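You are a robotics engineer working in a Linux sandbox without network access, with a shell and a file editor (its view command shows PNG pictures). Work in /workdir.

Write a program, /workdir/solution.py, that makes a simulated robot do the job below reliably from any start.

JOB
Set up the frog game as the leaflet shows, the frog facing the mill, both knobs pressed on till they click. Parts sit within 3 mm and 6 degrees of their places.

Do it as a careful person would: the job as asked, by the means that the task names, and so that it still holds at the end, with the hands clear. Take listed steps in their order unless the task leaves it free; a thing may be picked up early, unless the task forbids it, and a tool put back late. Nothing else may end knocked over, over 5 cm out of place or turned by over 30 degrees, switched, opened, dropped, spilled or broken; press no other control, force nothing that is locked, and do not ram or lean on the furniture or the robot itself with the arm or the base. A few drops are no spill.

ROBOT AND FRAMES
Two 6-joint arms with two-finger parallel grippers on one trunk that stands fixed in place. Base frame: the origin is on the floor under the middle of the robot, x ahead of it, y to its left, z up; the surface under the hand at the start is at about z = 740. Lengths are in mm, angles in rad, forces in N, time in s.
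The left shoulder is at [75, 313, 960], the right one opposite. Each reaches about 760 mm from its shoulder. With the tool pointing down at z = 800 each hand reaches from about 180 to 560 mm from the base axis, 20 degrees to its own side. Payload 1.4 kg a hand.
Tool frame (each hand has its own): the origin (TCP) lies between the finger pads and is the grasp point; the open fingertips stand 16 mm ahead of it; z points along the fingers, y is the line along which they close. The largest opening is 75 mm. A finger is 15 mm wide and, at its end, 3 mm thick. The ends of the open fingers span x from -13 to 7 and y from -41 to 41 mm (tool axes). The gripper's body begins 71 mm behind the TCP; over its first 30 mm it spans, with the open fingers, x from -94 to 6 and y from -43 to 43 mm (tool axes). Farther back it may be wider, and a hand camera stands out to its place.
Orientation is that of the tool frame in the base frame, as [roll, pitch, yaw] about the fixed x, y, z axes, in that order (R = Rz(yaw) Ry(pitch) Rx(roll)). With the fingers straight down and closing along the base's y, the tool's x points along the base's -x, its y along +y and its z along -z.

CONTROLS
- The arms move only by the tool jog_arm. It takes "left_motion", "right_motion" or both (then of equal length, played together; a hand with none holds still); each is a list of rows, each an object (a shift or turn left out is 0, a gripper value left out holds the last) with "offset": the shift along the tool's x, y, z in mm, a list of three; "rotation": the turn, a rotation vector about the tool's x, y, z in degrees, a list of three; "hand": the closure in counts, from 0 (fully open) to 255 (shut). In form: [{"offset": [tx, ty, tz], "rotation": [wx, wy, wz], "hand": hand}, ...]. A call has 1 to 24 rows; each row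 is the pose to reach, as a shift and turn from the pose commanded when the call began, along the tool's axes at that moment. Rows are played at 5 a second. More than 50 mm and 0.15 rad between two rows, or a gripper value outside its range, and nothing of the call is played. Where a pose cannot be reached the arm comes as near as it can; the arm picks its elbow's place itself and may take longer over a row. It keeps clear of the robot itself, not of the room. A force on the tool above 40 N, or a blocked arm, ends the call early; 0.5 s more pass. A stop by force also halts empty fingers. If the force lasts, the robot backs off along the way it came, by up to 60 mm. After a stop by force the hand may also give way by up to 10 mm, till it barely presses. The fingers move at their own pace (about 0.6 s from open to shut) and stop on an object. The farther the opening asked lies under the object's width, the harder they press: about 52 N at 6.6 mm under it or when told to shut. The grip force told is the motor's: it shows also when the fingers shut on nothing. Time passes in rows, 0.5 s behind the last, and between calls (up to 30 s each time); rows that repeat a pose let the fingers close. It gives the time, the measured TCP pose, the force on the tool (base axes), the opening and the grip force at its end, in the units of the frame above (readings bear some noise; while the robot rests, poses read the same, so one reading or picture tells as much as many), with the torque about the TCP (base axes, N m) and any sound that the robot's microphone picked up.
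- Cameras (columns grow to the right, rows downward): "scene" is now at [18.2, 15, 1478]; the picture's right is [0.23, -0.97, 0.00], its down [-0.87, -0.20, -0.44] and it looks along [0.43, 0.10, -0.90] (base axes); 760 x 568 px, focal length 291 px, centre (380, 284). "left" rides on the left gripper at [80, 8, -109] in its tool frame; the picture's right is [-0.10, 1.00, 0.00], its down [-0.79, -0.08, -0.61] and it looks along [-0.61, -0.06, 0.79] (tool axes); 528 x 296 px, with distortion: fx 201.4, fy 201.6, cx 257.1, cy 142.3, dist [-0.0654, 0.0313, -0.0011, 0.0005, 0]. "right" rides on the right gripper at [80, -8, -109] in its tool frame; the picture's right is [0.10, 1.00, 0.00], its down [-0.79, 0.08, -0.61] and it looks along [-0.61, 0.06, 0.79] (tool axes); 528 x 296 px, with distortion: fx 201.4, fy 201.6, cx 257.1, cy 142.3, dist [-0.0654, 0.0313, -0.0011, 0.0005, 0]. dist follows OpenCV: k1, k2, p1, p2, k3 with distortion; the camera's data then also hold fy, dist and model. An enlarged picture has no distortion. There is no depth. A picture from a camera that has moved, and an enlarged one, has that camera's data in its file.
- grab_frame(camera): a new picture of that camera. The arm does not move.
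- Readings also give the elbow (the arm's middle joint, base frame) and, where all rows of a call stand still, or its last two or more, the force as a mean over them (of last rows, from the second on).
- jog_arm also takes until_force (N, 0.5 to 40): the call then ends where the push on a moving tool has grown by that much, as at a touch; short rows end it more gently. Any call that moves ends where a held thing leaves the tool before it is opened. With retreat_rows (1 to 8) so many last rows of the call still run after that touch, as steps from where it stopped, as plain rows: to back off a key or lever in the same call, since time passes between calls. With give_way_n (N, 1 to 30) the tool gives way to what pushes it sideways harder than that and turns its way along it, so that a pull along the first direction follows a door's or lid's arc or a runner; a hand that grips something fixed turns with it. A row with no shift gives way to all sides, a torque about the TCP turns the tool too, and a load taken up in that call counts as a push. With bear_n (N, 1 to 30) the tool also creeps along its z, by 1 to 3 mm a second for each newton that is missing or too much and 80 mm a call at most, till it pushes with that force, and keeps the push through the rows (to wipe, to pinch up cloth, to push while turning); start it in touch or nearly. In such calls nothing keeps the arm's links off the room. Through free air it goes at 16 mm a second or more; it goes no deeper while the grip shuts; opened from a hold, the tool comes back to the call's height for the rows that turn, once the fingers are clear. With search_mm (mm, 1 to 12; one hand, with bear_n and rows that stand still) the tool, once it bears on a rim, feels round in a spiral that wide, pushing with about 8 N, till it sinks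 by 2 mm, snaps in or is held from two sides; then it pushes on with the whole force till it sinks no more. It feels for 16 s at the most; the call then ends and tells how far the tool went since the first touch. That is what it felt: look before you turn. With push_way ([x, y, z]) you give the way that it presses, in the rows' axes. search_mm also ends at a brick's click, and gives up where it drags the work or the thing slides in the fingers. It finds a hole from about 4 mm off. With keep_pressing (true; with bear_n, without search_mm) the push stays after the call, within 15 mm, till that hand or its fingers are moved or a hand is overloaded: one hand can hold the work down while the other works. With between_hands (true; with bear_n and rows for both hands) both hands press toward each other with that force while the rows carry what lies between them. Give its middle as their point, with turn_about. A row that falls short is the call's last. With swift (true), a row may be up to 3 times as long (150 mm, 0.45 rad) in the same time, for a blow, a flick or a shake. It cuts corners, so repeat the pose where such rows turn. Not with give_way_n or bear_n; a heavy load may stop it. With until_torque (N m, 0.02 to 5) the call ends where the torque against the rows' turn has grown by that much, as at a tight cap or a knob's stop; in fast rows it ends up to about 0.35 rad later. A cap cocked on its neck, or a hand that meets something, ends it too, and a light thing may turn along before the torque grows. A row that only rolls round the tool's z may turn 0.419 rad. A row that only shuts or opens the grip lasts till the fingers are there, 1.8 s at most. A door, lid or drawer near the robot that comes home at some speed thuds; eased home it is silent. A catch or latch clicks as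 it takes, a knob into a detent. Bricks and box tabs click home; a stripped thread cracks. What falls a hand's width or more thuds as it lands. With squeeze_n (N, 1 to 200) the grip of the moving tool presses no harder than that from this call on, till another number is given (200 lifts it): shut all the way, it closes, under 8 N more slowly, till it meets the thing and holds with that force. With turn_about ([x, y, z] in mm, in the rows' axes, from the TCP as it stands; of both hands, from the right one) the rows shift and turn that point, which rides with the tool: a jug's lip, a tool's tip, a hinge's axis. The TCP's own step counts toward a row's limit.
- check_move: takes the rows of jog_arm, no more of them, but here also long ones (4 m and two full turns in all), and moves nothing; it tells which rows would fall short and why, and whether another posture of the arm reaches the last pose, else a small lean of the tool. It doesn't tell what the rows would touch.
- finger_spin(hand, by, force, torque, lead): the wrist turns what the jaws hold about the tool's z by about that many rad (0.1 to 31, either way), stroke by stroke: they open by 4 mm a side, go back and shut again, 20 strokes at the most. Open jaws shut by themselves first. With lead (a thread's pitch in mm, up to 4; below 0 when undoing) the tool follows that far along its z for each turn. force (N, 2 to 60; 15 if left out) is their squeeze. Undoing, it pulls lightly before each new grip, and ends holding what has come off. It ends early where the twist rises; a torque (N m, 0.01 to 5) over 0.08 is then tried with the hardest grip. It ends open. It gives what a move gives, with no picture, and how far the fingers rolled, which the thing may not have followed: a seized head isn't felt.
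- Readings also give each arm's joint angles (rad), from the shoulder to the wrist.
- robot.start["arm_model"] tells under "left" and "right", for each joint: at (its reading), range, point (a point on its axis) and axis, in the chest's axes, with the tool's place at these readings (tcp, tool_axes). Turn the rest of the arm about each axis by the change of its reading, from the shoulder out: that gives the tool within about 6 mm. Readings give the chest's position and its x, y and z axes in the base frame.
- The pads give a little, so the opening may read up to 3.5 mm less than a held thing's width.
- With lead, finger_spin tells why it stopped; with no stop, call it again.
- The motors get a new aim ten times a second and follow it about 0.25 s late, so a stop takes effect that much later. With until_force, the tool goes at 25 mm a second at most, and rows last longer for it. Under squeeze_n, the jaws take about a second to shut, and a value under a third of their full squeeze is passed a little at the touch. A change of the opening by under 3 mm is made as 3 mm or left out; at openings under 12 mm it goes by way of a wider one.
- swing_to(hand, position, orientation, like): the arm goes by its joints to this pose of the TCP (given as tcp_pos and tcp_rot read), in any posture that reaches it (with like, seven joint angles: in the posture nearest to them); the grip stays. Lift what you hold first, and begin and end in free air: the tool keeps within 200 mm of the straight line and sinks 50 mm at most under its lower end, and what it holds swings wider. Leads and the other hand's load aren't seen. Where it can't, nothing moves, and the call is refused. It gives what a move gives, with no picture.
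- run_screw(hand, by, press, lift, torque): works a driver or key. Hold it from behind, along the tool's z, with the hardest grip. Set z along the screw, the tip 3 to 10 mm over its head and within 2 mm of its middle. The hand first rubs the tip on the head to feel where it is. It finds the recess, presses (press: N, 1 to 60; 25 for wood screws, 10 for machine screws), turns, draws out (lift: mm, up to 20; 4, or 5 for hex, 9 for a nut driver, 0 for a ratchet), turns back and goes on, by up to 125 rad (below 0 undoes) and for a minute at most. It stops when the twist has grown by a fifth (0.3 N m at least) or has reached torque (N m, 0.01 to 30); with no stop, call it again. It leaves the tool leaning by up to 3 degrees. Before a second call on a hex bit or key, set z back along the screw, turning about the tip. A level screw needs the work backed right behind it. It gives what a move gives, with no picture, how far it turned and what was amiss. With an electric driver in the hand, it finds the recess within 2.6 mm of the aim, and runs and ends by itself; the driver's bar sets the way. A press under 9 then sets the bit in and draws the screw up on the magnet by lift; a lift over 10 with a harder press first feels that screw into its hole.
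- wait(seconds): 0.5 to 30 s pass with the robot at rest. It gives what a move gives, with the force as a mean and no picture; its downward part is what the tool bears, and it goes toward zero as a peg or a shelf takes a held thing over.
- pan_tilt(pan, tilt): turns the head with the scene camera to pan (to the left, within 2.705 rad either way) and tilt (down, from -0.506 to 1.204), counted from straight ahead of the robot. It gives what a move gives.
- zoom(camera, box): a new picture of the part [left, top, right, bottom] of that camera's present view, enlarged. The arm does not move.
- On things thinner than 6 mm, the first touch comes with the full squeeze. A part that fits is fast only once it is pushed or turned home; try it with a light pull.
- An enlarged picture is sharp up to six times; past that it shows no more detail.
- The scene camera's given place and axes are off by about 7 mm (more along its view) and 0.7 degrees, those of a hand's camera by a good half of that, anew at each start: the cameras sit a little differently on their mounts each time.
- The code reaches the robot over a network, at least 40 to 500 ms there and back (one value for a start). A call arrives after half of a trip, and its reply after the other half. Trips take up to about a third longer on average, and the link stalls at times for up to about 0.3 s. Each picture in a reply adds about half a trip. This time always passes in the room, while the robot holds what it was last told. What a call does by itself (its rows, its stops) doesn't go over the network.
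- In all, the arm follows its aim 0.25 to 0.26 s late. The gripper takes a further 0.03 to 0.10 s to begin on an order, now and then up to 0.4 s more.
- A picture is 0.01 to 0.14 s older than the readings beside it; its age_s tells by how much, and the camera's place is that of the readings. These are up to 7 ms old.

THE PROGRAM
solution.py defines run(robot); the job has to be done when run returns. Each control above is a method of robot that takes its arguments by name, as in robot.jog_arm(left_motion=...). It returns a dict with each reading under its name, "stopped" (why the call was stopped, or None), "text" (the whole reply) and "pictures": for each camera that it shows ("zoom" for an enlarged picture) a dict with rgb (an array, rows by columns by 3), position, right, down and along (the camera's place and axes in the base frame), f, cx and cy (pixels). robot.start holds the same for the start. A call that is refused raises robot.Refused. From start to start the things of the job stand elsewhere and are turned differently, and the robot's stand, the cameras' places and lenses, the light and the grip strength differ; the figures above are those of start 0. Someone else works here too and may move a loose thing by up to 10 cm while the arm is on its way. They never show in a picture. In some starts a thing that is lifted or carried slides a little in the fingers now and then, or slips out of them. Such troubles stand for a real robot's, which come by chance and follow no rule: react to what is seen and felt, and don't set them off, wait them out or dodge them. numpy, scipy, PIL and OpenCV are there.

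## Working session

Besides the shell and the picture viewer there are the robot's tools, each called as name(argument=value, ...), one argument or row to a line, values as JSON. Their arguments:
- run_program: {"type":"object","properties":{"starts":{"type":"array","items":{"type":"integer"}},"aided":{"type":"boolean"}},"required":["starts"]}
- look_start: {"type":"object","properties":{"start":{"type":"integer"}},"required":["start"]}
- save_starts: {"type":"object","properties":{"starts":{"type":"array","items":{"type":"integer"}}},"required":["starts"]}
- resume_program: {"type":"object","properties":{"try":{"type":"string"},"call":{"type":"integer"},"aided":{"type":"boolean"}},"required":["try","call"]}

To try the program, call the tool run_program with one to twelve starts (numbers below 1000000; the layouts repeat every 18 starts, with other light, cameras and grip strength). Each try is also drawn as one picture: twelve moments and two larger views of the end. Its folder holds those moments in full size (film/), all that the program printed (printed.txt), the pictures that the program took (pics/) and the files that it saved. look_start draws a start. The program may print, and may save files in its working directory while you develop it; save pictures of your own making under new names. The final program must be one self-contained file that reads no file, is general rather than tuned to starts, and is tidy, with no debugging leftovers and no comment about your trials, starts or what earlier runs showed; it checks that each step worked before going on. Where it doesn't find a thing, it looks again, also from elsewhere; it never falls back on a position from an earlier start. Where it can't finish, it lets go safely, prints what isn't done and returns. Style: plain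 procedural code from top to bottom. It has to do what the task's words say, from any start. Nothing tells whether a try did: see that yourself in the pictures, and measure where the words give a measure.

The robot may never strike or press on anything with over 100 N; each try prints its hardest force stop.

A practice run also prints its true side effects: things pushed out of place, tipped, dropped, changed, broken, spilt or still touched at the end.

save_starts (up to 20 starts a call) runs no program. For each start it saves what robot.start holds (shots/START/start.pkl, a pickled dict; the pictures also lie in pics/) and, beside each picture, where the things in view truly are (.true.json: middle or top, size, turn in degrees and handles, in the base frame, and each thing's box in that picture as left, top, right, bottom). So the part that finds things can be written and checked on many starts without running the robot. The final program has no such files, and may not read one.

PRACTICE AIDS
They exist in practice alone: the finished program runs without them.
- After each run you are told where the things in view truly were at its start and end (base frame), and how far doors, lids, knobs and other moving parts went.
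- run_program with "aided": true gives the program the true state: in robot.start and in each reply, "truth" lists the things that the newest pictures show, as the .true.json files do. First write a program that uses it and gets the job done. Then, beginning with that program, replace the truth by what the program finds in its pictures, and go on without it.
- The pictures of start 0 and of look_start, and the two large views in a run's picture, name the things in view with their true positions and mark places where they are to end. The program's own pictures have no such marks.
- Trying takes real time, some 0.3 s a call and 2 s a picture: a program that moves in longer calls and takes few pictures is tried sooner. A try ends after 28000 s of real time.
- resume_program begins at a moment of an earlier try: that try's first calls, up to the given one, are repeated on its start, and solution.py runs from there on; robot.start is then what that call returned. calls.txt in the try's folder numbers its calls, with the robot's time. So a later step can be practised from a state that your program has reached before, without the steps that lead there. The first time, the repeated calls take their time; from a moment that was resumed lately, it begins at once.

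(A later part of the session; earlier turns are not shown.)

```bash
cd /workdir; cat src/f_see.py
```

```text
# ---------------------------------------------------------------- seeing

AREA = box((180, 830), (-670, 670), (TABLE, TABLE + 60))
SHARPEST_ZOOM = 6.0
PARTS = []


def bodies_of(part, frame=None):
    return [(shape, part["pose"] if frame is None else frame) for shape in part["kind"]["shapes"]]


def corners_of(part):
    return apply(part["pose"], part["kind"]["hull"]["corners"])


def known_parts(but=None):
    return [part for part in PARTS if part is not but and part["pose"] is not None]


def furniture():
    return [(shape, WORLD[name]) for name, shape in (("board", BOARD), ("rack", RACK)) if name in WORLD]


def arm_bodies(hand, joints, opening):
    tool = tool_at(hand, joints)
    return fingers_at(tool, opening) + [(HAND_BODY, tool), (HAND_CAMERAS[hand], tool)] + links_at(hand, joints + ARMS[hand]["errors"][:6])


def is_landmark(part):
    return part["place"] is not None and part["name"] in ("mill", "tall post", "short post")


def landmarks():
    """The board and those parts on it whose edges help to tell where a camera is."""
    return [(BOARD, WORLD["board"])] + [body for part in PARTS if is_landmark(part) for body in bodies_of(part)]


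def in_the_way(view, but=None):
    """All known bodies that may hide a part from this view; without a part, those that may hide the landmarks."""
    bodies = [body for part in known_parts(but) if but is not None or not is_landmark(part) for body in bodies_of(part)]
    bodies += furniture()[1 if but is None else 0:]
    bodies += [body for hand, arm in ARMS.items() for body in arm_bodies(hand, arm["joints"], arm["opening"])]
    return [body for body in bodies if body[0] is not HAND_CAMERAS.get(view["camera"])]


def enlarged(camera, whole, points, margin):
    """An enlarged view of the points and a margin (mm) around them, or of all that the camera sees; whole is its plain view."""
    size = whole["size"]
    middle, half = size / 2, size / 2
    if points is not None:
        pixels, depths = project(whole, points)
        middle = (pixels.max(axis=0) + pixels.min(axis=0)) / 2
        needed = np.ptp(pixels, axis=0) / 2 + margin * whole["f"] / max(depths.mean(), 50)
        half = size * np.clip((needed / size).max(), 0.5 / SHARPEST_ZOOM, 0.5)
        middle = np.clip(middle, half, size - half)
    reply = WORLD["robot"].zoom(camera=camera, box=[int(round(edge)) for edge in np.r_[middle - half, middle + half]])
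    return dict(view_of(reply["pictures"]["zoom"], WORLD["gains"][camera]), camera=camera)


def scene_view(points, margin=20):
    view = enlarged("scene", WORLD["overview"], AREA if points is None else points, margin)
    view["pose"] = WORLD["scene error"] @ view["pose"]
    return view


def camera_at(hand, joints, errors, torques):
    """The tool's pose as its camera would have it, if that sat on its mount as told."""
    return erring_tool(hand, joints, errors, torques) @ motion(errors[16:], LENS)


def hand_camera(hand):
    arm = ARMS[hand]
    return camera_at(hand, arm["joints"], arm["errors"], gravity_torques(hand, arm["joints"])) @ arm["mount"]["pose"]


def hand_view(hand, points=None, margin=18):
    arm = ARMS[hand]
    view = enlarged(hand, dict(arm["mount"], pose=hand_camera(hand)), points, margin)
    arm["joints"] = joints_for(hand, view["pose"] @ inverse(arm["mount"]["pose"]))[0]
    view["pose"] = hand_camera(hand)
    return view


def watchers_views(points):
    return [hand_view(hand, points) for hand, arm in ARMS.items() if arm["watching"]]


def grey_gains(view):
    """The gains that make the table look grey in this view."""
    spots = box(np.linspace(200, 720, 27), np.linspace(-640, 640, 65), [TABLE])
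    colours = sample(view["rgb"], project(view, spots[in_picture(view, spots)])[0])
    if len(colours) < 50:
        return np.ones(3)
    grey = np.median(colours, axis=0)
    return grey.mean() / grey


def set_errors(hand, errors):
    ARMS[hand].update({"errors": errors, "from foot": inverse(motion(errors[10:16], shoulder(hand)))})


def sight_board(hand):
    """Learns the arm's errors from its camera's view of the board; returns whether the board was made out."""
    arm, view = ARMS[hand], hand_view(hand)
    joints, errors = arm["joints"], arm["errors"]
    torques = gravity_torques(hand, joints)
    expected = camera_at(hand, joints, errors, torques)
    rates = np.column_stack([twist_between(expected, camera_at(hand, joints, errors + step, torques)) * 100
                             for step in np.diag(ERROR_SIZE / 100)])
    unexplained = spread_of(0.5, 0.12) ** 2
    doubt = rates @ (arm["doubt"] / np.outer(ERROR_SIZE, ERROR_SIZE)) @ rates.T + unexplained
    spread = np.linalg.cholesky(doubt) * (1.3 if len(arm["sightings"]) < 2 else 2.5)
    twist, scatter, share, _ = fit(view, landmarks(), in_the_way(view), spread, expected[:3, 3])
    shift = motion(twist, expected[:3, 3])
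    keep_picture("sight", view, [(s, shift @ f) for s, f in landmarks()], in_the_way(view))
    log("sight", hand, share, twist_between(expected, inverse(shift) @ expected) * [1, 1, 1, 57, 57, 57], np.sqrt(np.diag(scatter)[:3]))
    if share < 0.5:
        return False
    arm["sightings"].append((joints, torques, inverse(shift) @ expected, scatter, rates))
    # The newest sighting counts most, so that the errors are right where the arm now is.
    weights = [np.linalg.inv(seen[3] + unexplained * (0.1 if seen is arm["sightings"][-1] else 1)) for seen in arm["sightings"]]
    knowledge = np.eye(len(errors)) + sum(seen[4].T @ weight @ seen[4] for seen, weight in zip(arm["sightings"], weights))
    for _ in range(3):
        pull = sum(seen[4].T @ weight @ twist_between(camera_at(hand, seen[0], errors, seen[1]), seen[2])
                   for seen, weight in zip(arm["sightings"], weights))
        errors = errors + ERROR_SIZE * np.linalg.solve(knowledge, pull - (errors - ERROR_MEAN) / ERROR_SIZE)
    arm["doubt"] = np.linalg.inv(knowledge) * np.outer(ERROR_SIZE, ERROR_SIZE)
    set_errors(hand, errors)
    return True


def evidence(view, colour, but=None):
    """Per pixel, how much it speaks for a yet unknown thing of this colour."""
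    value = likeness(view, colour) - 0.4
    bodies = in_the_way(view, but or {})
    value = np.where(silhouette(view, bodies) > 0, np.maximum(value, -0.04), value)
    alike = silhouette(view, [body for body in bodies if body[0]["colour"] == colour or (colour == "brown" and body[0] is RACK)])
    if colour == "brown":
        top = {"pieces": [BOARD["corners"][BOARD["corners"][:, 2] == 0]]}
        alike |= silhouette(view, [(BOARD, WORLD["board"])]) - silhouette(view, [(top, WORLD["board"])]) == 1
        alike |= silhouette(view, [(BOARD["holes"], WORLD["board"])])
    if "leaflet" in WORLD:
        alike |= silhouette(view, [({"pieces": [WORLD["leaflet"]["corners"] * (1, 1, 0)]}, pose(TABLE * Z))])
    return np.where(cv2.dilate(alike, np.ones((3, 3), np.uint8)) > 0, -0.04, value).astype(np.float32)


def level_under(point):
    if "board" in WORLD and (np.abs(apply(inverse(WORLD["board"]), point)[:2]) < BOARD_HALF).all():
        return WORLD["board"][2, 3]
    return TABLE


def guesses(view, value, shape, stances):
    """Where the shape, in one of its stances on a level, covers most of the evidence: (score, pose), the best first."""
    spots = on_level(view, np.dstack(np.meshgrid(*map(np.arange, view["size"]))), AREA[:, 2].mean())
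    value = np.where(((spots > AREA.min(axis=0) - 20) & (spots < AREA.max(axis=0) + 20)).all(axis=2), value, np.minimum(value, 0))
    _, _, blobs, middles = cv2.connectedComponentsWithStats(cv2.dilate((value > 0.1).astype(np.uint8), np.ones((3, 3), np.uint8)))
    found = []
    for index in [k for k in np.argsort(-blobs[:, 4]) if k and blobs[k, 4] > 40][:7]:
        for stance in stances:
            height = apply(stance, shape["middle"])[2]
            spot = on_level(view, middles[index], TABLE + height)
            spot = on_level(view, middles[index], level_under(spot) + height)
            frame = shifted(stance, spot - apply(stance, shape["middle"]))
            pixels = project(view, apply(frame, shape["corners"]))[0]
            corner, size = np.floor(pixels.min(axis=0)), np.ceil(np.ptp(pixels, axis=0)).astype(int) + 2
            window = np.maximum(blobs[index, 2:4], size) + size // 2 + 4
            start = np.round(blobs[index, :2] + (blobs[index, 2:4] - window) / 2)
            patch = cv2.getRectSubPix(value, tuple(int(n) for n in window), tuple(start + (window - 1) / 2))
            scores = cv2.matchTemplate(patch, silhouette(view, [(shape, frame)], corner, size).astype(np.float32), cv2.TM_CCORR)
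            _, score, _, best = cv2.minMaxLoc(scores)
            frame = shifted(frame, on_level(view, middles[index] + start + best - corner, spot[2]) - spot)
            if frame[0, 3] < AREA[:, 0].max() - 20:
                found.append((score, frame))
    return sorted(found, key=lambda guess: -guess[0])


def stances_of(kind, rests):
    stances = []
    for rest in rests:
        for angle in np.radians(np.arange(-180, 180, 15)):
            stance = pose(rotation=rot_z(angle)) @ rest
            if all(np.abs(stance @ twin - other).max() > 0.01 for other in stances for twin in kind["twins"]):
                stances.append(stance)
    return stances


def cover(view, part, frame):
    """The share of the part's visible skin that shows its colour, and the share that is visible."""
    shape, eye = part["kind"]["shapes"][0], view["pose"][:3, 3]
    points, normals = apply(frame, shape["skin"][:, :3]), shape["skin"][:, 3:] @ frame[:3, :3].T
    points = points[(np.sum(normals * unit(eye - points), axis=1) > 0.35) & ~hidden(points, eye, bodies_of(part, frame))]
    seen = points[in_picture(view, points) & ~hidden(points, eye, in_the_way(view, part), shrink=-1.5)]
    if len(seen) < 5:
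        return 0.0, 0.0
    like = cv2.dilate(likeness(view, shape["colour"]), np.ones((3, 3), np.uint8))
    return float(np.mean(sample(like, project(view, seen)[0]) > 0.3)), len(seen) / len(points)


def fit_in_turn(part, frame, views, spread, pivot):
    """Lets each view in turn add what it shows of the part's pose; a view says little about distance and tilt."""
    doubt, shares, counts = spread @ spread.T, [], []
    for view in views:
        distance = np.linalg.norm(pivot - view["pose"][:3, 3])
        aside = 0.5 * (len(views) > 1)
        error = spread_of((aside, aside, 0.012 * distance), (0.6, 0.6, 0.4 * aside), view["pose"])
        both = doubt + error @ error.T
        twist, scatter, share, count = fit(view, bodies_of(part, frame), in_the_way(view, part), np.linalg.cholesky(both), pivot)
        coloured, visible = cover(view, part, motion(twist, pivot) @ frame)
        shares.append(share * (min(1.0, coloured / 0.6) if visible else 0.7))
        counts.append(min(count, 150) + 1e-6)
        gain = doubt @ np.linalg.inv(both) * (shares[-1] > 0.3)
        twist, doubt = gain @ twist, doubt - gain @ (both - scatter) @ gain.T
        frame, pivot = motion(twist, pivot) @ frame, pivot + twist[:3]
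    DEV["shares"] = {view["camera"][0]: (round(s, 2), int(c)) for view, s, c in zip(views, shares, counts)}
    return frame, np.average(shares, weights=counts)


def fit_part(part, frame, views, spreads, pivot=None):
    """The part's pose in the views and how well it fits there, from 0 to 1; it may be off this frame by ever wider spreads."""
    given = pivot
    pivot = apply(frame, part["kind"]["hull"]["middle"]) if pivot is None else pivot
    best = (frame, -1.0)
    for wider, spread in enumerate(spreads):
        for order in (1, -1)[:len(views)]:
            if best[1] < 0.85 - 0.08 * wider:
                seen, share = fit_in_turn(part, frame, views[::order], spread, pivot)
                if share - 0.04 * wider > best[1]: kept = (wider, DEV["shares"])
                best = max(best, (seen, share - 0.04 * wider), key=lambda result: result[1])
    record(part, frame, views, spreads, given, best, kept)
    return best


def missing_parts():
    return [part for part in PARTS if part["pose"] is None]


def find_parts(view, manners=("upright", "lying")):
    """Looks in a wide view for the parts whose places are unknown, and checks each find in an enlarged one."""
    for manner in manners:
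        for colour in ("green", "red", "blue", "yellow", "brown"):
            dismissed = np.zeros(view["size"][::-1], bool)
            for _ in range(8):
                lost = {part["name"]: part for part in missing_parts() if part["kind"]["colour"] == colour}
                if not lost:
                    break
                value, found = np.where(dismissed, np.float32(-0.04), evidence(view, colour)), []
                for part in lost.values():
                    kind = part["kind"]
                    rests = {"upright": [shifted(kind["rests"][0], SLOT_FLOOR * Z * ("panel" in part["name"]))], "lying": kind["rests"],
                             "leaning": [shifted(rest, 12 * Z) for rest in kind["rests"]]}[manner]
                    found += [guess + (part,) for guess in guesses(view, value, kind["shapes"][0], stances_of(kind, rests))]
                found = sorted([guess for guess in found if guess[0] > 8], key=lambda guess: -guess[0])
                if not found:
                    break
                if not confirm(view["camera"], found, manner):
                    dismissed |= silhouette(view, bodies_of(found[0][2], found[0][1])) > 0
            if "rack" not in WORLD and colour == "green":
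                place_rack()


def confirm(camera, found, manner):
    """Fits the best few guesses at the best one's spot to an enlarged view, and notes the one that fits."""
    best_score, best_frame, best_part = found[0]
    spot, corners = (apply(best_frame, best_part["kind"]["hull"][key]) for key in ("middle", "corners"))
    view = scene_view(corners, 30) if camera == "scene" else hand_view(camera, corners, 30)
    rise, tilt, most = {"upright": (0.5, 0.4, 4), "lying": (0.7, 3, 8), "leaning": (9, 18, 12)}[manner]
    tried, fits = [], []
    for score, frame, part in found:
        kind = part["kind"]
        near = np.linalg.norm(apply(frame, kind["hull"]["middle"]) - spot) < 35
        new = all(other is not part or np.linalg.norm(turn_vector(inverse(before) @ frame @ twin)) > 0.35
                  for other, before in tried for twin in kind["twins"])
        if near and new and score > 0.6 * best_score and len(tried) < most:
            tried.append((part, frame))
            frame, share = fit_part(part, frame, [view], [spread_of((shift, shift, rise), (tilt, tilt, 9)) for shift in (3.5, 9)])
            fits.append((share + 0.25 * score / best_score, share, frame, part))
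    _, share, frame, part = max(fits, key=lambda result: result[0])
    log("confirm", camera, manner, part["name"], best_score, frame[:3, 3], np.degrees(heading(frame)), [(f[3]["name"][:5], round(f[1], 2)) for f in fits], truth_of(part, frame))
    if share > 0.55:
        part.update(pose=frame, unsure=manner == "leaning")
        if part["name"] == "back panel":
            face_writing(part, view)
    return share > 0.55


def face_writing(part, view):
    """Turns the back panel's pose so that the side with the white writing is its -x side."""
    near_side = np.sign(apply(inverse(part["pose"]), view["pose"][:3, 3])[0])
    points = apply(part["pose"], box([3 * near_side], np.arange(-110, 110, 2), np.arange(40, 76, 2)))
    points = points[~hidden(points, view["pose"][:3, 3], in_the_way(view, part))]
    palest = sample(view["rgb"], project(view, points)[0]).min(axis=1)
    written = np.mean(palest > 1.5 * np.median(palest) + 0.05)
    log("writing", written, near_side)
    if (written > 0.03) == (near_side > 0):
        part["pose"] = part["pose"] @ pose(rotation=rot_z(np.pi))


def place_rack():
    panels = [part["pose"] for part in known_parts() if "panel" in part["name"]]
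    if len(panels) == 3:
        middle = np.mean([frame[:3, 3] for frame in panels], axis=0)
        WORLD["rack"] = pose((middle[0], middle[1], TABLE), rot_z(heading(panels[-1])))


def find_board(view):
    """Fits the board, free in all directions, to enlarged views; returns its pose as the scene camera has it."""
    stances = [pose(BOARD_HEIGHT * Z, rot_z(angle)) for angle in np.radians(np.arange(-30, 31, 6))]
    value = (likeness(view, "pale") - 0.4).astype(np.float32)
    for _, frame in guesses(view, value, BOARD, stances)[:25:4]:
        close = scene_view(apply(frame, BOARD["corners"]), 30)
        for spread in (spread_of((8, 8, 7), (0.7, 0.7, 3)), spread_of((2, 2, 6), 0.6)):
            twist, _, share, _ = fit(close, [(BOARD, frame)], in_the_way(close), spread, frame[:3, 3])
            frame = motion(twist, frame[:3, 3]) @ frame
        log("board", frame[:3, 3], np.degrees(turn_vector(frame)), share)
        if share > 0.6:
            return frame
    raise Setback("the board was not found")


def find_leaflet():
    """Notes the room that the leaflet may take up: all above the large white patch behind the board."""
    view = WORLD["overview"]
    spots = box(WORLD["board"][0, 3] + np.arange(155, 355, 4), np.arange(-520, 520, 4), [TABLE]).reshape(50, -1, 3)
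    level = sample(view["rgb"], project(view, spots)[0]).min(axis=2)
    white = (level > 1.17 * np.median(level)).astype(np.uint8)
    _, labels, blobs, _ = cv2.connectedComponentsWithStats(cv2.morphologyEx(white, cv2.MORPH_CLOSE, np.ones((3, 3), np.uint8)))
    if len(blobs) > 1 and blobs[1:, 4].max() > 500:
        outline = spots[labels == 1 + blobs[1:, 4].argmax()][:, :2]
        WORLD["leaflet"] = solid([prism(outline[ConvexHull(outline).vertices], 2, (TABLE, TABLE + 330))], 60)
        log("leaflet", WORLD["leaflet"]["corners"].min(0), WORLD["leaflet"]["corners"].max(0))


def move_board(frame):
    for part in PARTS:
        if part["place"] is not None:
            part["pose"] = frame @ inverse(WORLD["board"]) @ part["pose"]
    WORLD["board"] = frame


def follow_board(spread=1.5):
    """Notes where the board now lies."""
    frame = WORLD["board"]
    view = scene_view(apply(frame, BOARD["corners"]), 20 + 2 * spread)
    twist, _, share, _ = fit(view, [(BOARD, frame)], in_the_way(view) + landmarks()[1:],
                             spread_of((spread, spread, 0.02), (0.005, 0.005, spread / 3)), frame[:3, 3])
    log("follow board", frame[:3, 3] + twist[:3], np.degrees(heading(frame) + twist[5]), share)
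    if share > 0.6:
        move_board(pose(frame[:3, 3] + twist[:3] * (1, 1, 0), rot_z(heading(frame) + twist[5])))
    elif spread < 50:
        follow_board(3.5 * spread)
    else:
        raise Setback("the board was lost from sight")


def look_over():
    """Brings all poses up to date; a part that is not where it was is looked for anew."""
    follow_board()
    view = scene_view(None)
    for part in known_parts():
        coloured, visible = cover(view, part, part["pose"])
        if visible > 0.3 and coloured < (0.7 if part["place"] is None else 0.4) and not look_closer(part):
            log("lost", part["name"], coloured, visible)
            part.update(pose=None, place=None)
    find_parts(view)


def sits_at(part, frame, place):
    misses = [twist_between(WORLD["board"] @ place @ twin, frame) for twin in part["kind"]["twins"]]
    return any(np.linalg.norm(miss[:3]) < 3 and (np.linalg.norm(miss[3:]) < 0.09 or part["name"] == "wheel") for miss in misses)


def look_closer(part):
    """Measures a resting part's pose in enlarged views, and notes whether it sits in a place; returns whether it is still there."""
    views = watchers_views(corners_of(part)) + [scene_view(corners_of(part), 25)]
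    sizes = ((2.5, 0.4, 0.4), (8, 0.4, 0.4)) if len(views) == 1 else ((2, 1.5, 1.5), (5, 6, 7))
    spin = 20 if part["name"] == "wheel" and part["place"] is not None else 0
    frame, share = fit_part(part, part["pose"], views, [spread_of((shift, shift, rise), (tilt, tilt + spin, max(3, tilt)))
                                                        for shift, rise, tilt in sizes])
    if share < 0.45:
        return cover(views[-1], part, part["pose"])[1] < 0.4
    free = [place for place in part["kind"]["places"] if not any(other["place"] is place for other in PARTS if other is not part)]
    place = next((place for place in free if sits_at(part, frame, place)), None)
    if part["name"] == "knob":
        place = part["place"] if np.linalg.norm(frame[:3, 3] - part["pose"][:3, 3]) < 8 else None
    part.update(pose=frame if place is None else WORLD["board"] @ place, place=place, unsure=False)
    return True
```

```bash
cd /workdir; cat src/g_plan.py src/h_board.py
```

```text
# ---------------------------------------------------------------- planning

UNSEEN = (solid([box((200, 900), (-600, 600), (TABLE, TABLE + 115))], 60), np.eye(4))


def obstacles(but=None):
    bodies = [(part["kind"]["hull"], part["pose"]) for part in known_parts(but)] + furniture() + [ROBOT_PLATE]
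    if "leaflet" in WORLD:
        bodies.append((WORLD["leaflet"], np.eye(4)))
    return bodies if "board" in WORLD else bodies + [UNSEEN]


def clearance(points, bodies, enough=25.0, floor=TABLE):
    """About how far the points stay from the bodies and the table; more than enough is not told."""
    low, high = points.min(axis=0), points.max(axis=0)
    least = min(enough, low[2] - floor)
    for shape, frame in bodies:
        middle, half = apply(frame, shape["middle"]), np.abs(frame[:3, :3]) @ shape["half"] + max(least, 0)
        if (middle - half < high).all() and (middle + half > low).all():
            near = points[(np.abs(points - middle) < half).all(axis=1)]
            if len(near):
                least = min(least, -depth_in(shape, apply(inverse(frame), near)).max())
    return least


def raised(hand, joints, rise):
    joints = joints_for(hand, shifted(arm_chain(hand, joints)[1], rise * Z))[0]
    return np.clip(joints, JOINT_LOW + [0.05, 0.05, 0.55, 0.05, 0.05, 0.05], JOINT_HIGH - 0.05)


def route(hand, goal, opening):
    """Joint readings along a free way to the goal, for the hand and what it holds; None if there is no such way."""
    arm = ARMS[hand]
    points = hand_points(hand, opening)
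    if arm["part"]:
        points = np.vstack([points, apply(arm["hold"], arm["part"]["kind"]["points"])])
    other = ARMS[OTHER[hand]]
    bodies = obstacles(arm["part"]) + arm_bodies(OTHER[hand], other["joints"], other["opening"])
    start, ends = arm["joints"], [tool_at(hand), tool_at(hand, goal)]
    rooms = [clearance(apply(tool, points), bodies) for tool in ends]
    best = (-np.inf, None)
    for up, down in ((0, 0), (50, 0), (0, 50), (50, 50), (110, 0), (0, 110), (110, 110), (180, 180), (260, 260)):
        way = [raised(hand, start, up)] * (up > 0) + [raised(hand, goal, down)] * (down > 0) + [goal]
        worst = 0.0
        for a, b in zip([start] + way, way):
            for joints in np.linspace(a, b, 2 + int(np.abs(b - a) @ [30, 25, 20, 12, 10, 7]))[1:]:
                if worst > best[0]:
                    tool = tool_at(hand, joints)
                    wanted = min(25, *(room + 0.15 * np.linalg.norm(tool[:3, 3] - end[:3, 3]) - 2 for room, end in zip(rooms, ends)))
                    worst = min(worst, clearance(apply(tool, points), bodies) / max(wanted, 1) - 1)
        best = max(best, (worst, way), key=lambda option: option[0])
        if worst == 0:
            break
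    return best[1] if best[0] > -0.7 else None


def travel(hand, tool, opening=None):
    arm = ARMS[hand]
    if opening is not None and abs(opening - arm["opening"]) > 3:
        set_fingers(hand, opening)
    way = route(hand, joints_at(hand, tool), arm["opening"])
    if not way:
        raise Setback("the %s arm has no free way" % hand)
    arm.update(sag=np.zeros(6), watching=False)
    play({hand: paced(hand, way, 30 if arm["part"] else 40)})
    miss = np.linalg.norm(tool_at(hand)[:3, 3] - tool[:3, 3])
    if miss > 9: log("travel miss", hand, tool_at(hand)[:3, 3] - tool[:3, 3], tool[:3, 3])
    if miss > 25:
        hold_still(hand)
        raise Setback("the %s arm fell short" % hand)


def park(hand):
    tool = upright_tool((250, 520 * SIDES[hand], 985), 0.3 * SIDES[hand], 0.1)
    if np.linalg.norm(tool_at(hand)[:3, 3] - tool[:3, 3]) > 40:
        travel(hand, tool)


def insight(view, part, frame, others):
    """How closely a camera would fix the part's pose: the inverse of its twist's covariance."""
    others = [body for body in others if body[0] is not HAND_CAMERAS.get(view["camera"])]
    points, normals, _ = seen_edges(view, bodies_of(part, frame), 0, others, 120)
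    rates = np.einsum("pk,pkj->pj", normals, pixel_rates(view, points, frame[:3, 3]))
    return rates.T @ rates / 4


def view_from(hand, tool):
    return dict(ARMS[hand]["mount"], pose=tool @ ARMS[hand]["mount"]["pose"], camera=hand)


def lookouts(hand, spot):
    """The tool poses within the arm's reach from which its camera looks at a spot past the fingers."""
    tools = []
    for bearing, slope, aside in box(*map(np.radians, (np.arange(0, 360, 20), (15, 28, 42), (-25, 0, 25)))):
        tool = upright_tool(spot, bearing + aside, 1.19 - slope)
        sight = rot_z(bearing) @ rot_y(slope) @ X
        tools += [shifted(tool, -distance * sight - tool[:3, :3] @ LENS) for distance in (240, 320, 420)]
    tools = np.array(tools)
    return tools[reach(hand, tools)[1] > 15]


def watch(hand, part, scenes, keep_off):
    """Sends the hand to where its camera adds most to what is seen of the part, clear of the bodies to keep off.

    Each scene is a pose of the part, the view that there already is of it, and the other arm's bodies then.
    """
    things, hull = obstacles(part), part["kind"]["hull"]
    keep_off = keep_off + [body for frame, _, arm in scenes for body in arm + [(hull, frame)]]
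    known = [np.linalg.inv(spread_of(3, 3) ** 2) + insight(view, part, frame, things + arm) for frame, view, arm in scenes]
    scale = np.r_[np.ones(3), 0.5 * hull["radius"] ** 2 * np.array([1, 1, len(part["kind"]["twins"]) < 24])]
    options = []
    for tool in lookouts(hand, apply(scenes[0][0], hull["middle"])):
        points, own = apply(tool, hand_points(hand, WIDEST)), arm_bodies(hand, reach(hand, tool)[0], WIDEST)
        links = np.vstack([apply(frame, outer_points(shape)) for shape, frame in own[-2:]])
        room = min(clearance(points, things, 30) + 20, clearance(points, keep_off, 70), clearance(links, keep_off, 40) + 30)
        if room > 42:
            doubts = [np.linalg.inv(before + insight(view_from(hand, tool), part, frame, things + arm + own))
                      for before, (frame, _, arm) in zip(known, scenes)]
            options.append((np.mean([np.sqrt(np.diag(doubt) @ scale) for doubt in doubts]) - room / 200, tool))
    for cost, tool in sorted(options, key=lambda option: option[0])[:4]:
        if route(hand, joints_at(hand, tool), WIDEST):
            log("watch", hand, len(options), cost, tool[:3, 3] - scenes[0][0][:3, 3], tool[:3, 2] * 10)
            travel(hand, tool, WIDEST)
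            ARMS[hand]["watching"] = sight_board(hand)
            if ARMS[hand]["watching"]:
                return


def inspect(part):
    """Measures a part's pose with a hand's camera as well as the scene camera."""
    hand = "left" if part["pose"][1, 3] > 0 else "right"
    other = ARMS[OTHER[hand]]
    watch(hand, part, [(part["pose"], WORLD["overview"], arm_bodies(OTHER[hand], other["joints"], other["opening"]))], [])
    if not (look_closer(part) and look_closer(part)):
        part.update(pose=None, place=None)
    park(hand)


def search():
    """Looks for missing parts in any position, and from elsewhere: with the arms moved, and through the hands' cameras."""
    manners = ("upright", "lying", "leaning")
    find_parts(scene_view(None), manners[2:])
    for hand, side in SIDES.items():
        for x, y, yaw in ((330, 60, -0.3), (400, 300, 0.2), (520, 130, -0.9), (500, 380, -0.9), (330, 330, -1.7), (330, 420, 1.0)):
            if missing_parts():
                travel(hand, upright_tool((x, side * y, 960), side * yaw, 0.15), WIDEST)
                find_parts(hand_view(hand), manners)
                find_parts(scene_view(None), manners)
        park(hand)


def holds_of(kind):
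    """All ways to hold a part of this kind: the tool's poses in its frame, the widths, and how much each is disliked."""
    holds = [(upright_tool(point, np.arctan2(-line[0], line[1]) + flip, lean) @ pose(-PAD - shallow * Z), width, dislike + shallow / 6)
             for point, line, width, dislike in kind["grips"] for flip in (0, np.pi) for shallow in (0, 7)
             for lean in np.radians(np.arange(-130, 131, 6))]
    tools, widths, dislikes = map(np.array, zip(*holds))
    return {"tools": tools, "widths": widths, "dislikes": dislikes}


def station(part, holds, frame, rise, slack_needed, skews=(0,), room=2.5):
    """A pose at which the part may be taken or left, with a cost for each hand, hold and twin from reach alone.

    With skews (degrees) the fingers may also come askew and turn the part as they shut.
    """
    middle = apply(frame, part["kind"]["hull"]["middle"])
    frames = np.array([motion((0, 0, 0, 0, 0, np.radians(skew)), middle) @ frame @ twin for skew in skews for twin in part["kind"]["twins"]])
    tools = frames[None] @ holds["tools"][:, None]
    lowest = np.array([[7, 0, 16, 1], [-3.5, 0, 16, 1], [105, 0, -119, 1], [90, 0, -104, 1], [-96, 0, -68, 1]])
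    able = (tools[..., 2, 2] < -0.1) & (np.abs(tools[..., 2, 1]) < 0.6) & ((tools[..., 2, :] @ lowest.T).min(axis=-1) > TABLE + room - 1)
    lean = np.arcsin(np.clip(-tools[able][:, 2, 0], -1, 1))
    askew = np.repeat(np.abs(skews), len(part["kind"]["twins"]))[np.nonzero(able)[1]]
    costs = np.full((2,) + able.shape, np.inf)
    for side, hand in enumerate(SIDES):
        joints, slack = reach(hand, tools[able])
        slack = np.minimum(slack, reach(hand, pose(rise * Z) @ tools[able])[1])
        cost = (np.maximum(45 - slack, 0) / 24) ** 2 + ((lean - 0.2) / 0.6) ** 2 + (joints[:, 4] / 1.2) ** 2 + (joints[:, 5] / 2.5) ** 2
        costs[side][able] = np.where(slack > slack_needed, cost + askew / 6 + (askew / 14) ** 2, np.inf)
    return {"part": part, "holds": holds, "frame": frame, "frames": frames, "costs": costs, "least": costs.min(axis=2),
            "bodies": obstacles(part), "exits": {}, "room": room}


def way_out(hand, place, tool, width):
    """The best way for the open hand to and from a hold at a station: (cost, opening, that way's shift)."""
    own = [(place["part"]["kind"]["hull"], place["frame"])]
    best = (np.inf, None, None)
    for margin, dislike in ((22, 0.0), (12, 0.8)):
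        opening = min(WIDEST, width + margin)
        points = apply(tool, hand_points(hand, opening))
        at_hold = clearance(points, place["bodies"], 12)
        if at_hold < place["room"] or clearance(points, own, 4, 0) < 1:
            continue
        for upward, length in ((0.4, 75), (0.0, 75), (1.0, 60), (0.2, 40)):
            way, room = length * unit(upward * Z - (1 - upward) * tool[:3, 2]), at_hold
            if dislike + 15 / length + ((12 - room) / 4) ** 2 >= best[0] or reach(hand, shifted(tool, way))[1] < 4:
                continue
            for share in (0.15, 0.35, 0.6, 1):
                if room >= place["room"]:
                    room = min(room, clearance(points + share * way, place["bodies"], 12))
                    room *= clearance(points + share * way, own, 4, 0) >= 1
            if room >= place["room"]:
                best = min(best, (dislike + 15 / length + ((12 - room) / 4) ** 2, opening, way), key=lambda option: option[0])
    return best


def checked(place, side, hold):
    """Whether the cheapest twin's cost for this hand and hold already counts the room; if not, it does from now on."""
    twin, holds = place["costs"][side, hold].argmin(), place["holds"]
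    if (side, hold, twin) in place["exits"]:
        return True
    found = way_out(list(SIDES)[side], place, place["frames"][twin] @ holds["tools"][hold], holds["widths"][hold])
    place["exits"][side, hold, twin] = found
    place["costs"][side, hold, twin] += found[0]
    place["least"][side, hold] = place["costs"][side, hold].min()
    return False


def cheapest(places):
    """The cost, hand and hold that serve all these stations best, as far as is known."""
    totals = sum(place["least"] for place in places) + places[0]["holds"]["dislikes"]
    side, hold = np.unravel_index(totals.argmin(), totals.shape)
    return totals[side, hold], side, hold


def best_move(places, limit=np.inf):
    """The cheapest hand and hold with room at all these stations, or None if that would cost more than the limit."""
    while True:
        cost, side, hold = cheapest(places)
        if not cost < limit:
            return None
        if all(checked(place, side, hold) for place in places):
            break
    holds, ends = places[0]["holds"], []
    for place in places:
        twin = place["costs"][side, hold].argmin()
        _, opening, way = place["exits"][side, hold, twin]
        ends.append({"frame": place["frames"][twin], "opening": opening, "exit": way})
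    return {"cost": cost, "hand": list(SIDES)[side], "hold": holds["tools"][hold], "width": holds["widths"][hold], "ends": ends}


def free_spots(part, avoid=()):
    """A few spots on the table, apart from each other, with the most room for the part and a hand."""
    bodies = obstacles(part) + list(avoid)
    ring = lathe([(part["kind"]["hull"]["half"][:2].max(), z) for z in (5, 25)] + [(1, 15)], sides=10)
    options = []
    for spot in box(np.arange(260, 621, 30), np.arange(-510, 511, 30), [TABLE]):
        distance = min(np.linalg.norm((spot - shoulder(hand))[:2]) for hand in SIDES)
        room = clearance(ring + spot, bodies, 70, 0)
        if room > 18:
            options.append((room - abs(distance - 380) / 4 - np.linalg.norm(spot - part["pose"][:3, 3]) / 25, spot))
    spots = []
    for _, spot in sorted(options, key=lambda option: -option[0]):
        if len(spots) < 5 and all(np.linalg.norm(spot - other) > 100 for other in spots):
            spots.append(spot)
    return spots


def table_stations(part, holds, spots, rests):
    return [station(part, holds, shifted(stance, spot), 30, 15) for spot in spots for stance in stances_of(part["kind"], rests)]


def pick_station(part, holds):
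    """The station at which a part is taken; holds like those that have let it down before cost more."""
    round_or_racked = part["name"] == "knob" or "panel" in part["name"]
    place = station(part, holds, part["pose"], 30, 5, (0,) if round_or_racked else np.arange(-25, 26, 5))
    for hand, hold in part["tried"]:
        alike = np.einsum("hij,ij->h", holds["tools"][:, :3, :3], hold[:3, :3]) > 2.85
        for key in ("costs", "least"):
            place[key][list(SIDES).index(hand), alike] += 1.5
    return place


def plan_move(part, target, rise):
    """The part's next move: to its target, or, where no good hold serves both ends, to a free spot on the table."""
    holds = holds_of(part["kind"])
    start, end = pick_station(part, holds), station(part, holds, target, rise, 14)
    direct = best_move([start, end])
    limit = direct["cost"] - 4 if direct else np.inf
    if limit > 2 and "panel" not in part["name"]:
        spots, rests, best = free_spots(part), part["kind"]["rests"], None
        stops = table_stations(part, holds, spots, rests[:1])
        for bound, stop in sorted(((cheapest([start, s])[0] + cheapest([s, end])[0], s) for s in stops), key=lambda option: option[0]):
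            first = best_move([start, stop], limit - cheapest([stop, end])[0]) if bound < limit else None
            second = first and best_move([stop, end], limit - first["cost"])
            if second:
                best, limit = first, first["cost"] + second["cost"]
        if not best and not direct:
            useful = [stop for stop in stops if cheapest([stop, end])[0] < np.inf]
            for stop in table_stations(part, holds, spots[:2], rests) if useful else []:
                onward = min(cheapest([stop, other])[0] for other in useful)
                first = best_move([start, stop], limit - onward) if onward < limit else None
                if first:
                    best, limit = first, first["cost"] + onward
        if best:
            return dict(best, final=False)
    return direct and dict(direct, final=True)


def plan_aside(part, avoid):
    """A move of the part to a free spot on the table, clear of the bodies to avoid."""
    holds = holds_of(part["kind"])
    start, best = pick_station(part, holds), None
    rest = shifted(part["pose"], -np.r_[part["pose"][:2, 3], corners_of(part)[:, 2].min()])
    for stop in table_stations(part, holds, free_spots(part, avoid), [rest]):
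        best = best_move([start, stop], best["cost"] - 0.3 if best else np.inf) or best
    return best and dict(best, final=False)


def landing(hand, frames, rise, twins=True):
    """The best way to leave the held part at one of these poses, as it now sits in the hand; None if there is none."""
    arm, best = ARMS[hand], None
    holds = {"tools": inverse(arm["hold"])[None], "widths": [arm["width"]], "dislikes": np.zeros(1)}
    for frame in frames:
        place = station(arm["part"], holds, frame, rise, 4, room=0.2)
        place["costs"][list(SIDES).index(OTHER[hand])] = place["least"][list(SIDES).index(OTHER[hand])] = np.inf
        if not twins:
            place["costs"][..., 1:] = np.inf
            place["least"] = place["costs"][..., 0].copy()
        best = best_move([place], best["cost"] if best else np.inf) or best
    return best and best["ends"][0]

# ---------------------------------------------------------------- getting ready, and sliding the board

WORK_X = 375.0  # with the board's middle here, the arms reach its back posts
# Poses from which the left hand's camera looks at the board to learn the arm's errors: (x, y, z) from the board, yaw, lean.
LOOKS = [((-200, 175, 150), -2.0, 0.4), ((-140, 255, 170), -1.9, -0.4), ((-270, 45, 100), -1.5, -0.2), ((-200, 45, 110), 0.5, -0.3),
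         ((-120, 95, 100), 0.4, 0.9), ((30, 35, 110), -0.3, 0.7), ((50, 245, 170), -1.0, 0.8)]


def get_ready(robot):
    pictures = robot.start["pictures"]
    WORLD.update({"robot": robot, "scene error": np.eye(4), "gains": {name: grey_gains(view_of(pictures[name])) for name in pictures}})
    take_readings(robot.start)
    for hand, arm in ARMS.items():
        view = view_of(pictures[hand])
        arm["mount"] = {"pose": inverse(arm["read"]) @ view["pose"], "f": 0.97 * view["f"], "centre": view["centre"], "size": view["size"]}
        set_errors(hand, ERROR_MEAN)
        hold_still(hand)
    for hand in SIDES:
        park(hand)
    robot.pan_tilt(pan=0.0, tilt=1.03)
    WORLD["overview"] = dict(view_of(robot.grab_frame(camera="scene")["pictures"]["scene"]), camera="scene")
    PARTS[:] = [{"name": name, "kind": kind, "pose": None, "place": None, "unsure": False, "tried": []}
                for name, kind in KINDS.items() for _ in kind["places"]]


def survey():
    """Finds the board, which also puts the scene camera's pose right, and the parts."""
    seen = find_board(scene_view(None))
    WORLD["board"] = WORLD["home"] = pose((seen[0, 3], seen[1, 3], TABLE + BOARD_HEIGHT), rot_z(heading(seen)))
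    WORLD["scene error"] = WORLD["board"] @ inverse(seen)
    WORLD["overview"]["pose"] = WORLD["scene error"] @ WORLD["overview"]["pose"]
    find_leaflet()
    find_parts(scene_view(None))


def learn_arm(hand):
    side = SIDES[hand]
    for offset, yaw, lean in LOOKS:
        tool = upright_tool(WORLD["board"][:3, 3] + np.multiply(offset, (1, side, 1)), side * yaw, lean)
        if reach(hand, tool)[1] > 5:
            travel(hand, tool, WIDEST)
            sight_board(hand)
    if len(ARMS[hand]["sightings"]) < 4:
        raise Setback("the %s hand's camera did not make out the board" % hand)


def slide_board(goal, grips):
    """Slides the board to the goal in strokes; grips holds the tools' poses in the board's frame.

    The wrists are soft, so each arm is told the force it has to bring, which grows while the board lags.
    The board sticks when it is nudged, so all strokes are long ones.
    """
    way = unit(goal[:3, 3] - WORLD["board"][:3, 3])
    forces = dict.fromkeys(SIDES, 3.0)
    for _ in range(12):
        before = WORLD["board"]
        twist = twist_between(before, goal)
        left = twist[:3] @ way
        if left < 5:
            break
        boards = [motion(twist * share, before[:3, 3]) @ before for share in np.linspace(0, 1 / np.ceil(left / 50), 4)]
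        aims = {hand: paced(hand, [pushing(hand, board @ grips[hand], forces[hand] * way) for board in boards], 6) for hand in SIDES}
        count = max(map(len, aims.values()))
        play({hand: [rows[(k + 1) * len(rows) // count - 1 if k else 0] for k in range(count)] for hand, rows in aims.items()})
        gone = np.mean([(tool_at(hand) - before @ grips[hand])[:3, 3] @ way for hand in SIDES])
        move_board(shifted(before, gone * way))
        follow_board(3)
        for hand in SIDES:
            place = (WORLD["board"] @ grips[hand])[:3, 3]
            log("slide", hand, forces[hand], ARMS[hand]["force"], twist_between(WORLD["board"] @ grips[hand], tool_at(hand)) * [1, 1, 1, 57, 57, 57])
            if np.linalg.norm(tool_at(hand)[:3, 3] - place) > 16:
                raise Setback("the %s hand slipped off the board" % hand)
            forces[hand] += np.clip(0.2 * ((boards[-1] @ grips[hand])[:3, 3] - place) @ way, -3, 3)
    play({hand: paced(hand, [pushing(hand, WORLD["board"] @ grips[hand])], 6) for hand in SIDES})


def reach_for_board(grips, opening, back):
    """Brings both hands down to their grips on the board, this much short of them."""
    for hand in SIDES:
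        travel(hand, shifted(WORLD["board"] @ grips[hand], back + 55 * Z), opening)
        sight_board(hand)
    follow_board()
    for hand in SIDES:
        tool = shifted(WORLD["board"] @ grips[hand], back)
        move(hand, [shifted(tool, 28 * Z)])
        settle(hand, shifted(tool, 28 * Z))
        move(hand, [shifted(tool, 16 * Z)], 8)
        settle(hand, shifted(tool, 16 * Z))
        move(hand, [tool], 6)


def leave_board(back):
    tools = {hand: shifted(tool_at(hand), back) for hand in SIDES}
    play({hand: paced(hand, straight(hand, [tool, shifted(tool, 60 * Z)]), 10) for hand, tool in tools.items()})
    for hand in SIDES:
        park(hand)


def pull_board():
    """Draws the board toward the robot by the front walls of its two front post sockets."""
    grips = {hand: upright_tool((3.7 - BOARD_HALF[0], side * (POST_Y + 4), 0), -side * np.pi / 2, 0.3) @ pose((-2, 0, -6.5))
             for hand, side in SIDES.items()}
    reach_for_board(grips, 22, 0 * X)
    for hand in SIDES:
        set_fingers(hand, 0)
        log("pinch", ARMS[hand]["opening"])
    try:
        if not all(3 < arm["opening"] < 11 for arm in ARMS.values()):
            raise Setback("the fingers missed the board's wall")
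        slide_board(shifted(WORLD["home"], (WORK_X - WORLD["home"][0, 3]) * X), grips)
    finally:
        for hand in SIDES:
            set_fingers(hand, 22)
        leave_board(0 * X)


def push_board():
    """Pushes the board back to where it lay, with shut fingers on its front face."""
    grips = {hand: pose((-BOARD_HALF[0] - 2.5, side * 135, -22), rot_y(-0.28)) @ upright_tool((0, 0, 0), -side * np.pi / 2, 0.15)
             @ pose((-2, 0, -16)) for hand, side in SIDES.items()}
    reach_for_board(grips, 0, -7 * X)
    try:
        slide_board(WORLD["home"], grips)
    finally:
        leave_board(-10 * X)
```

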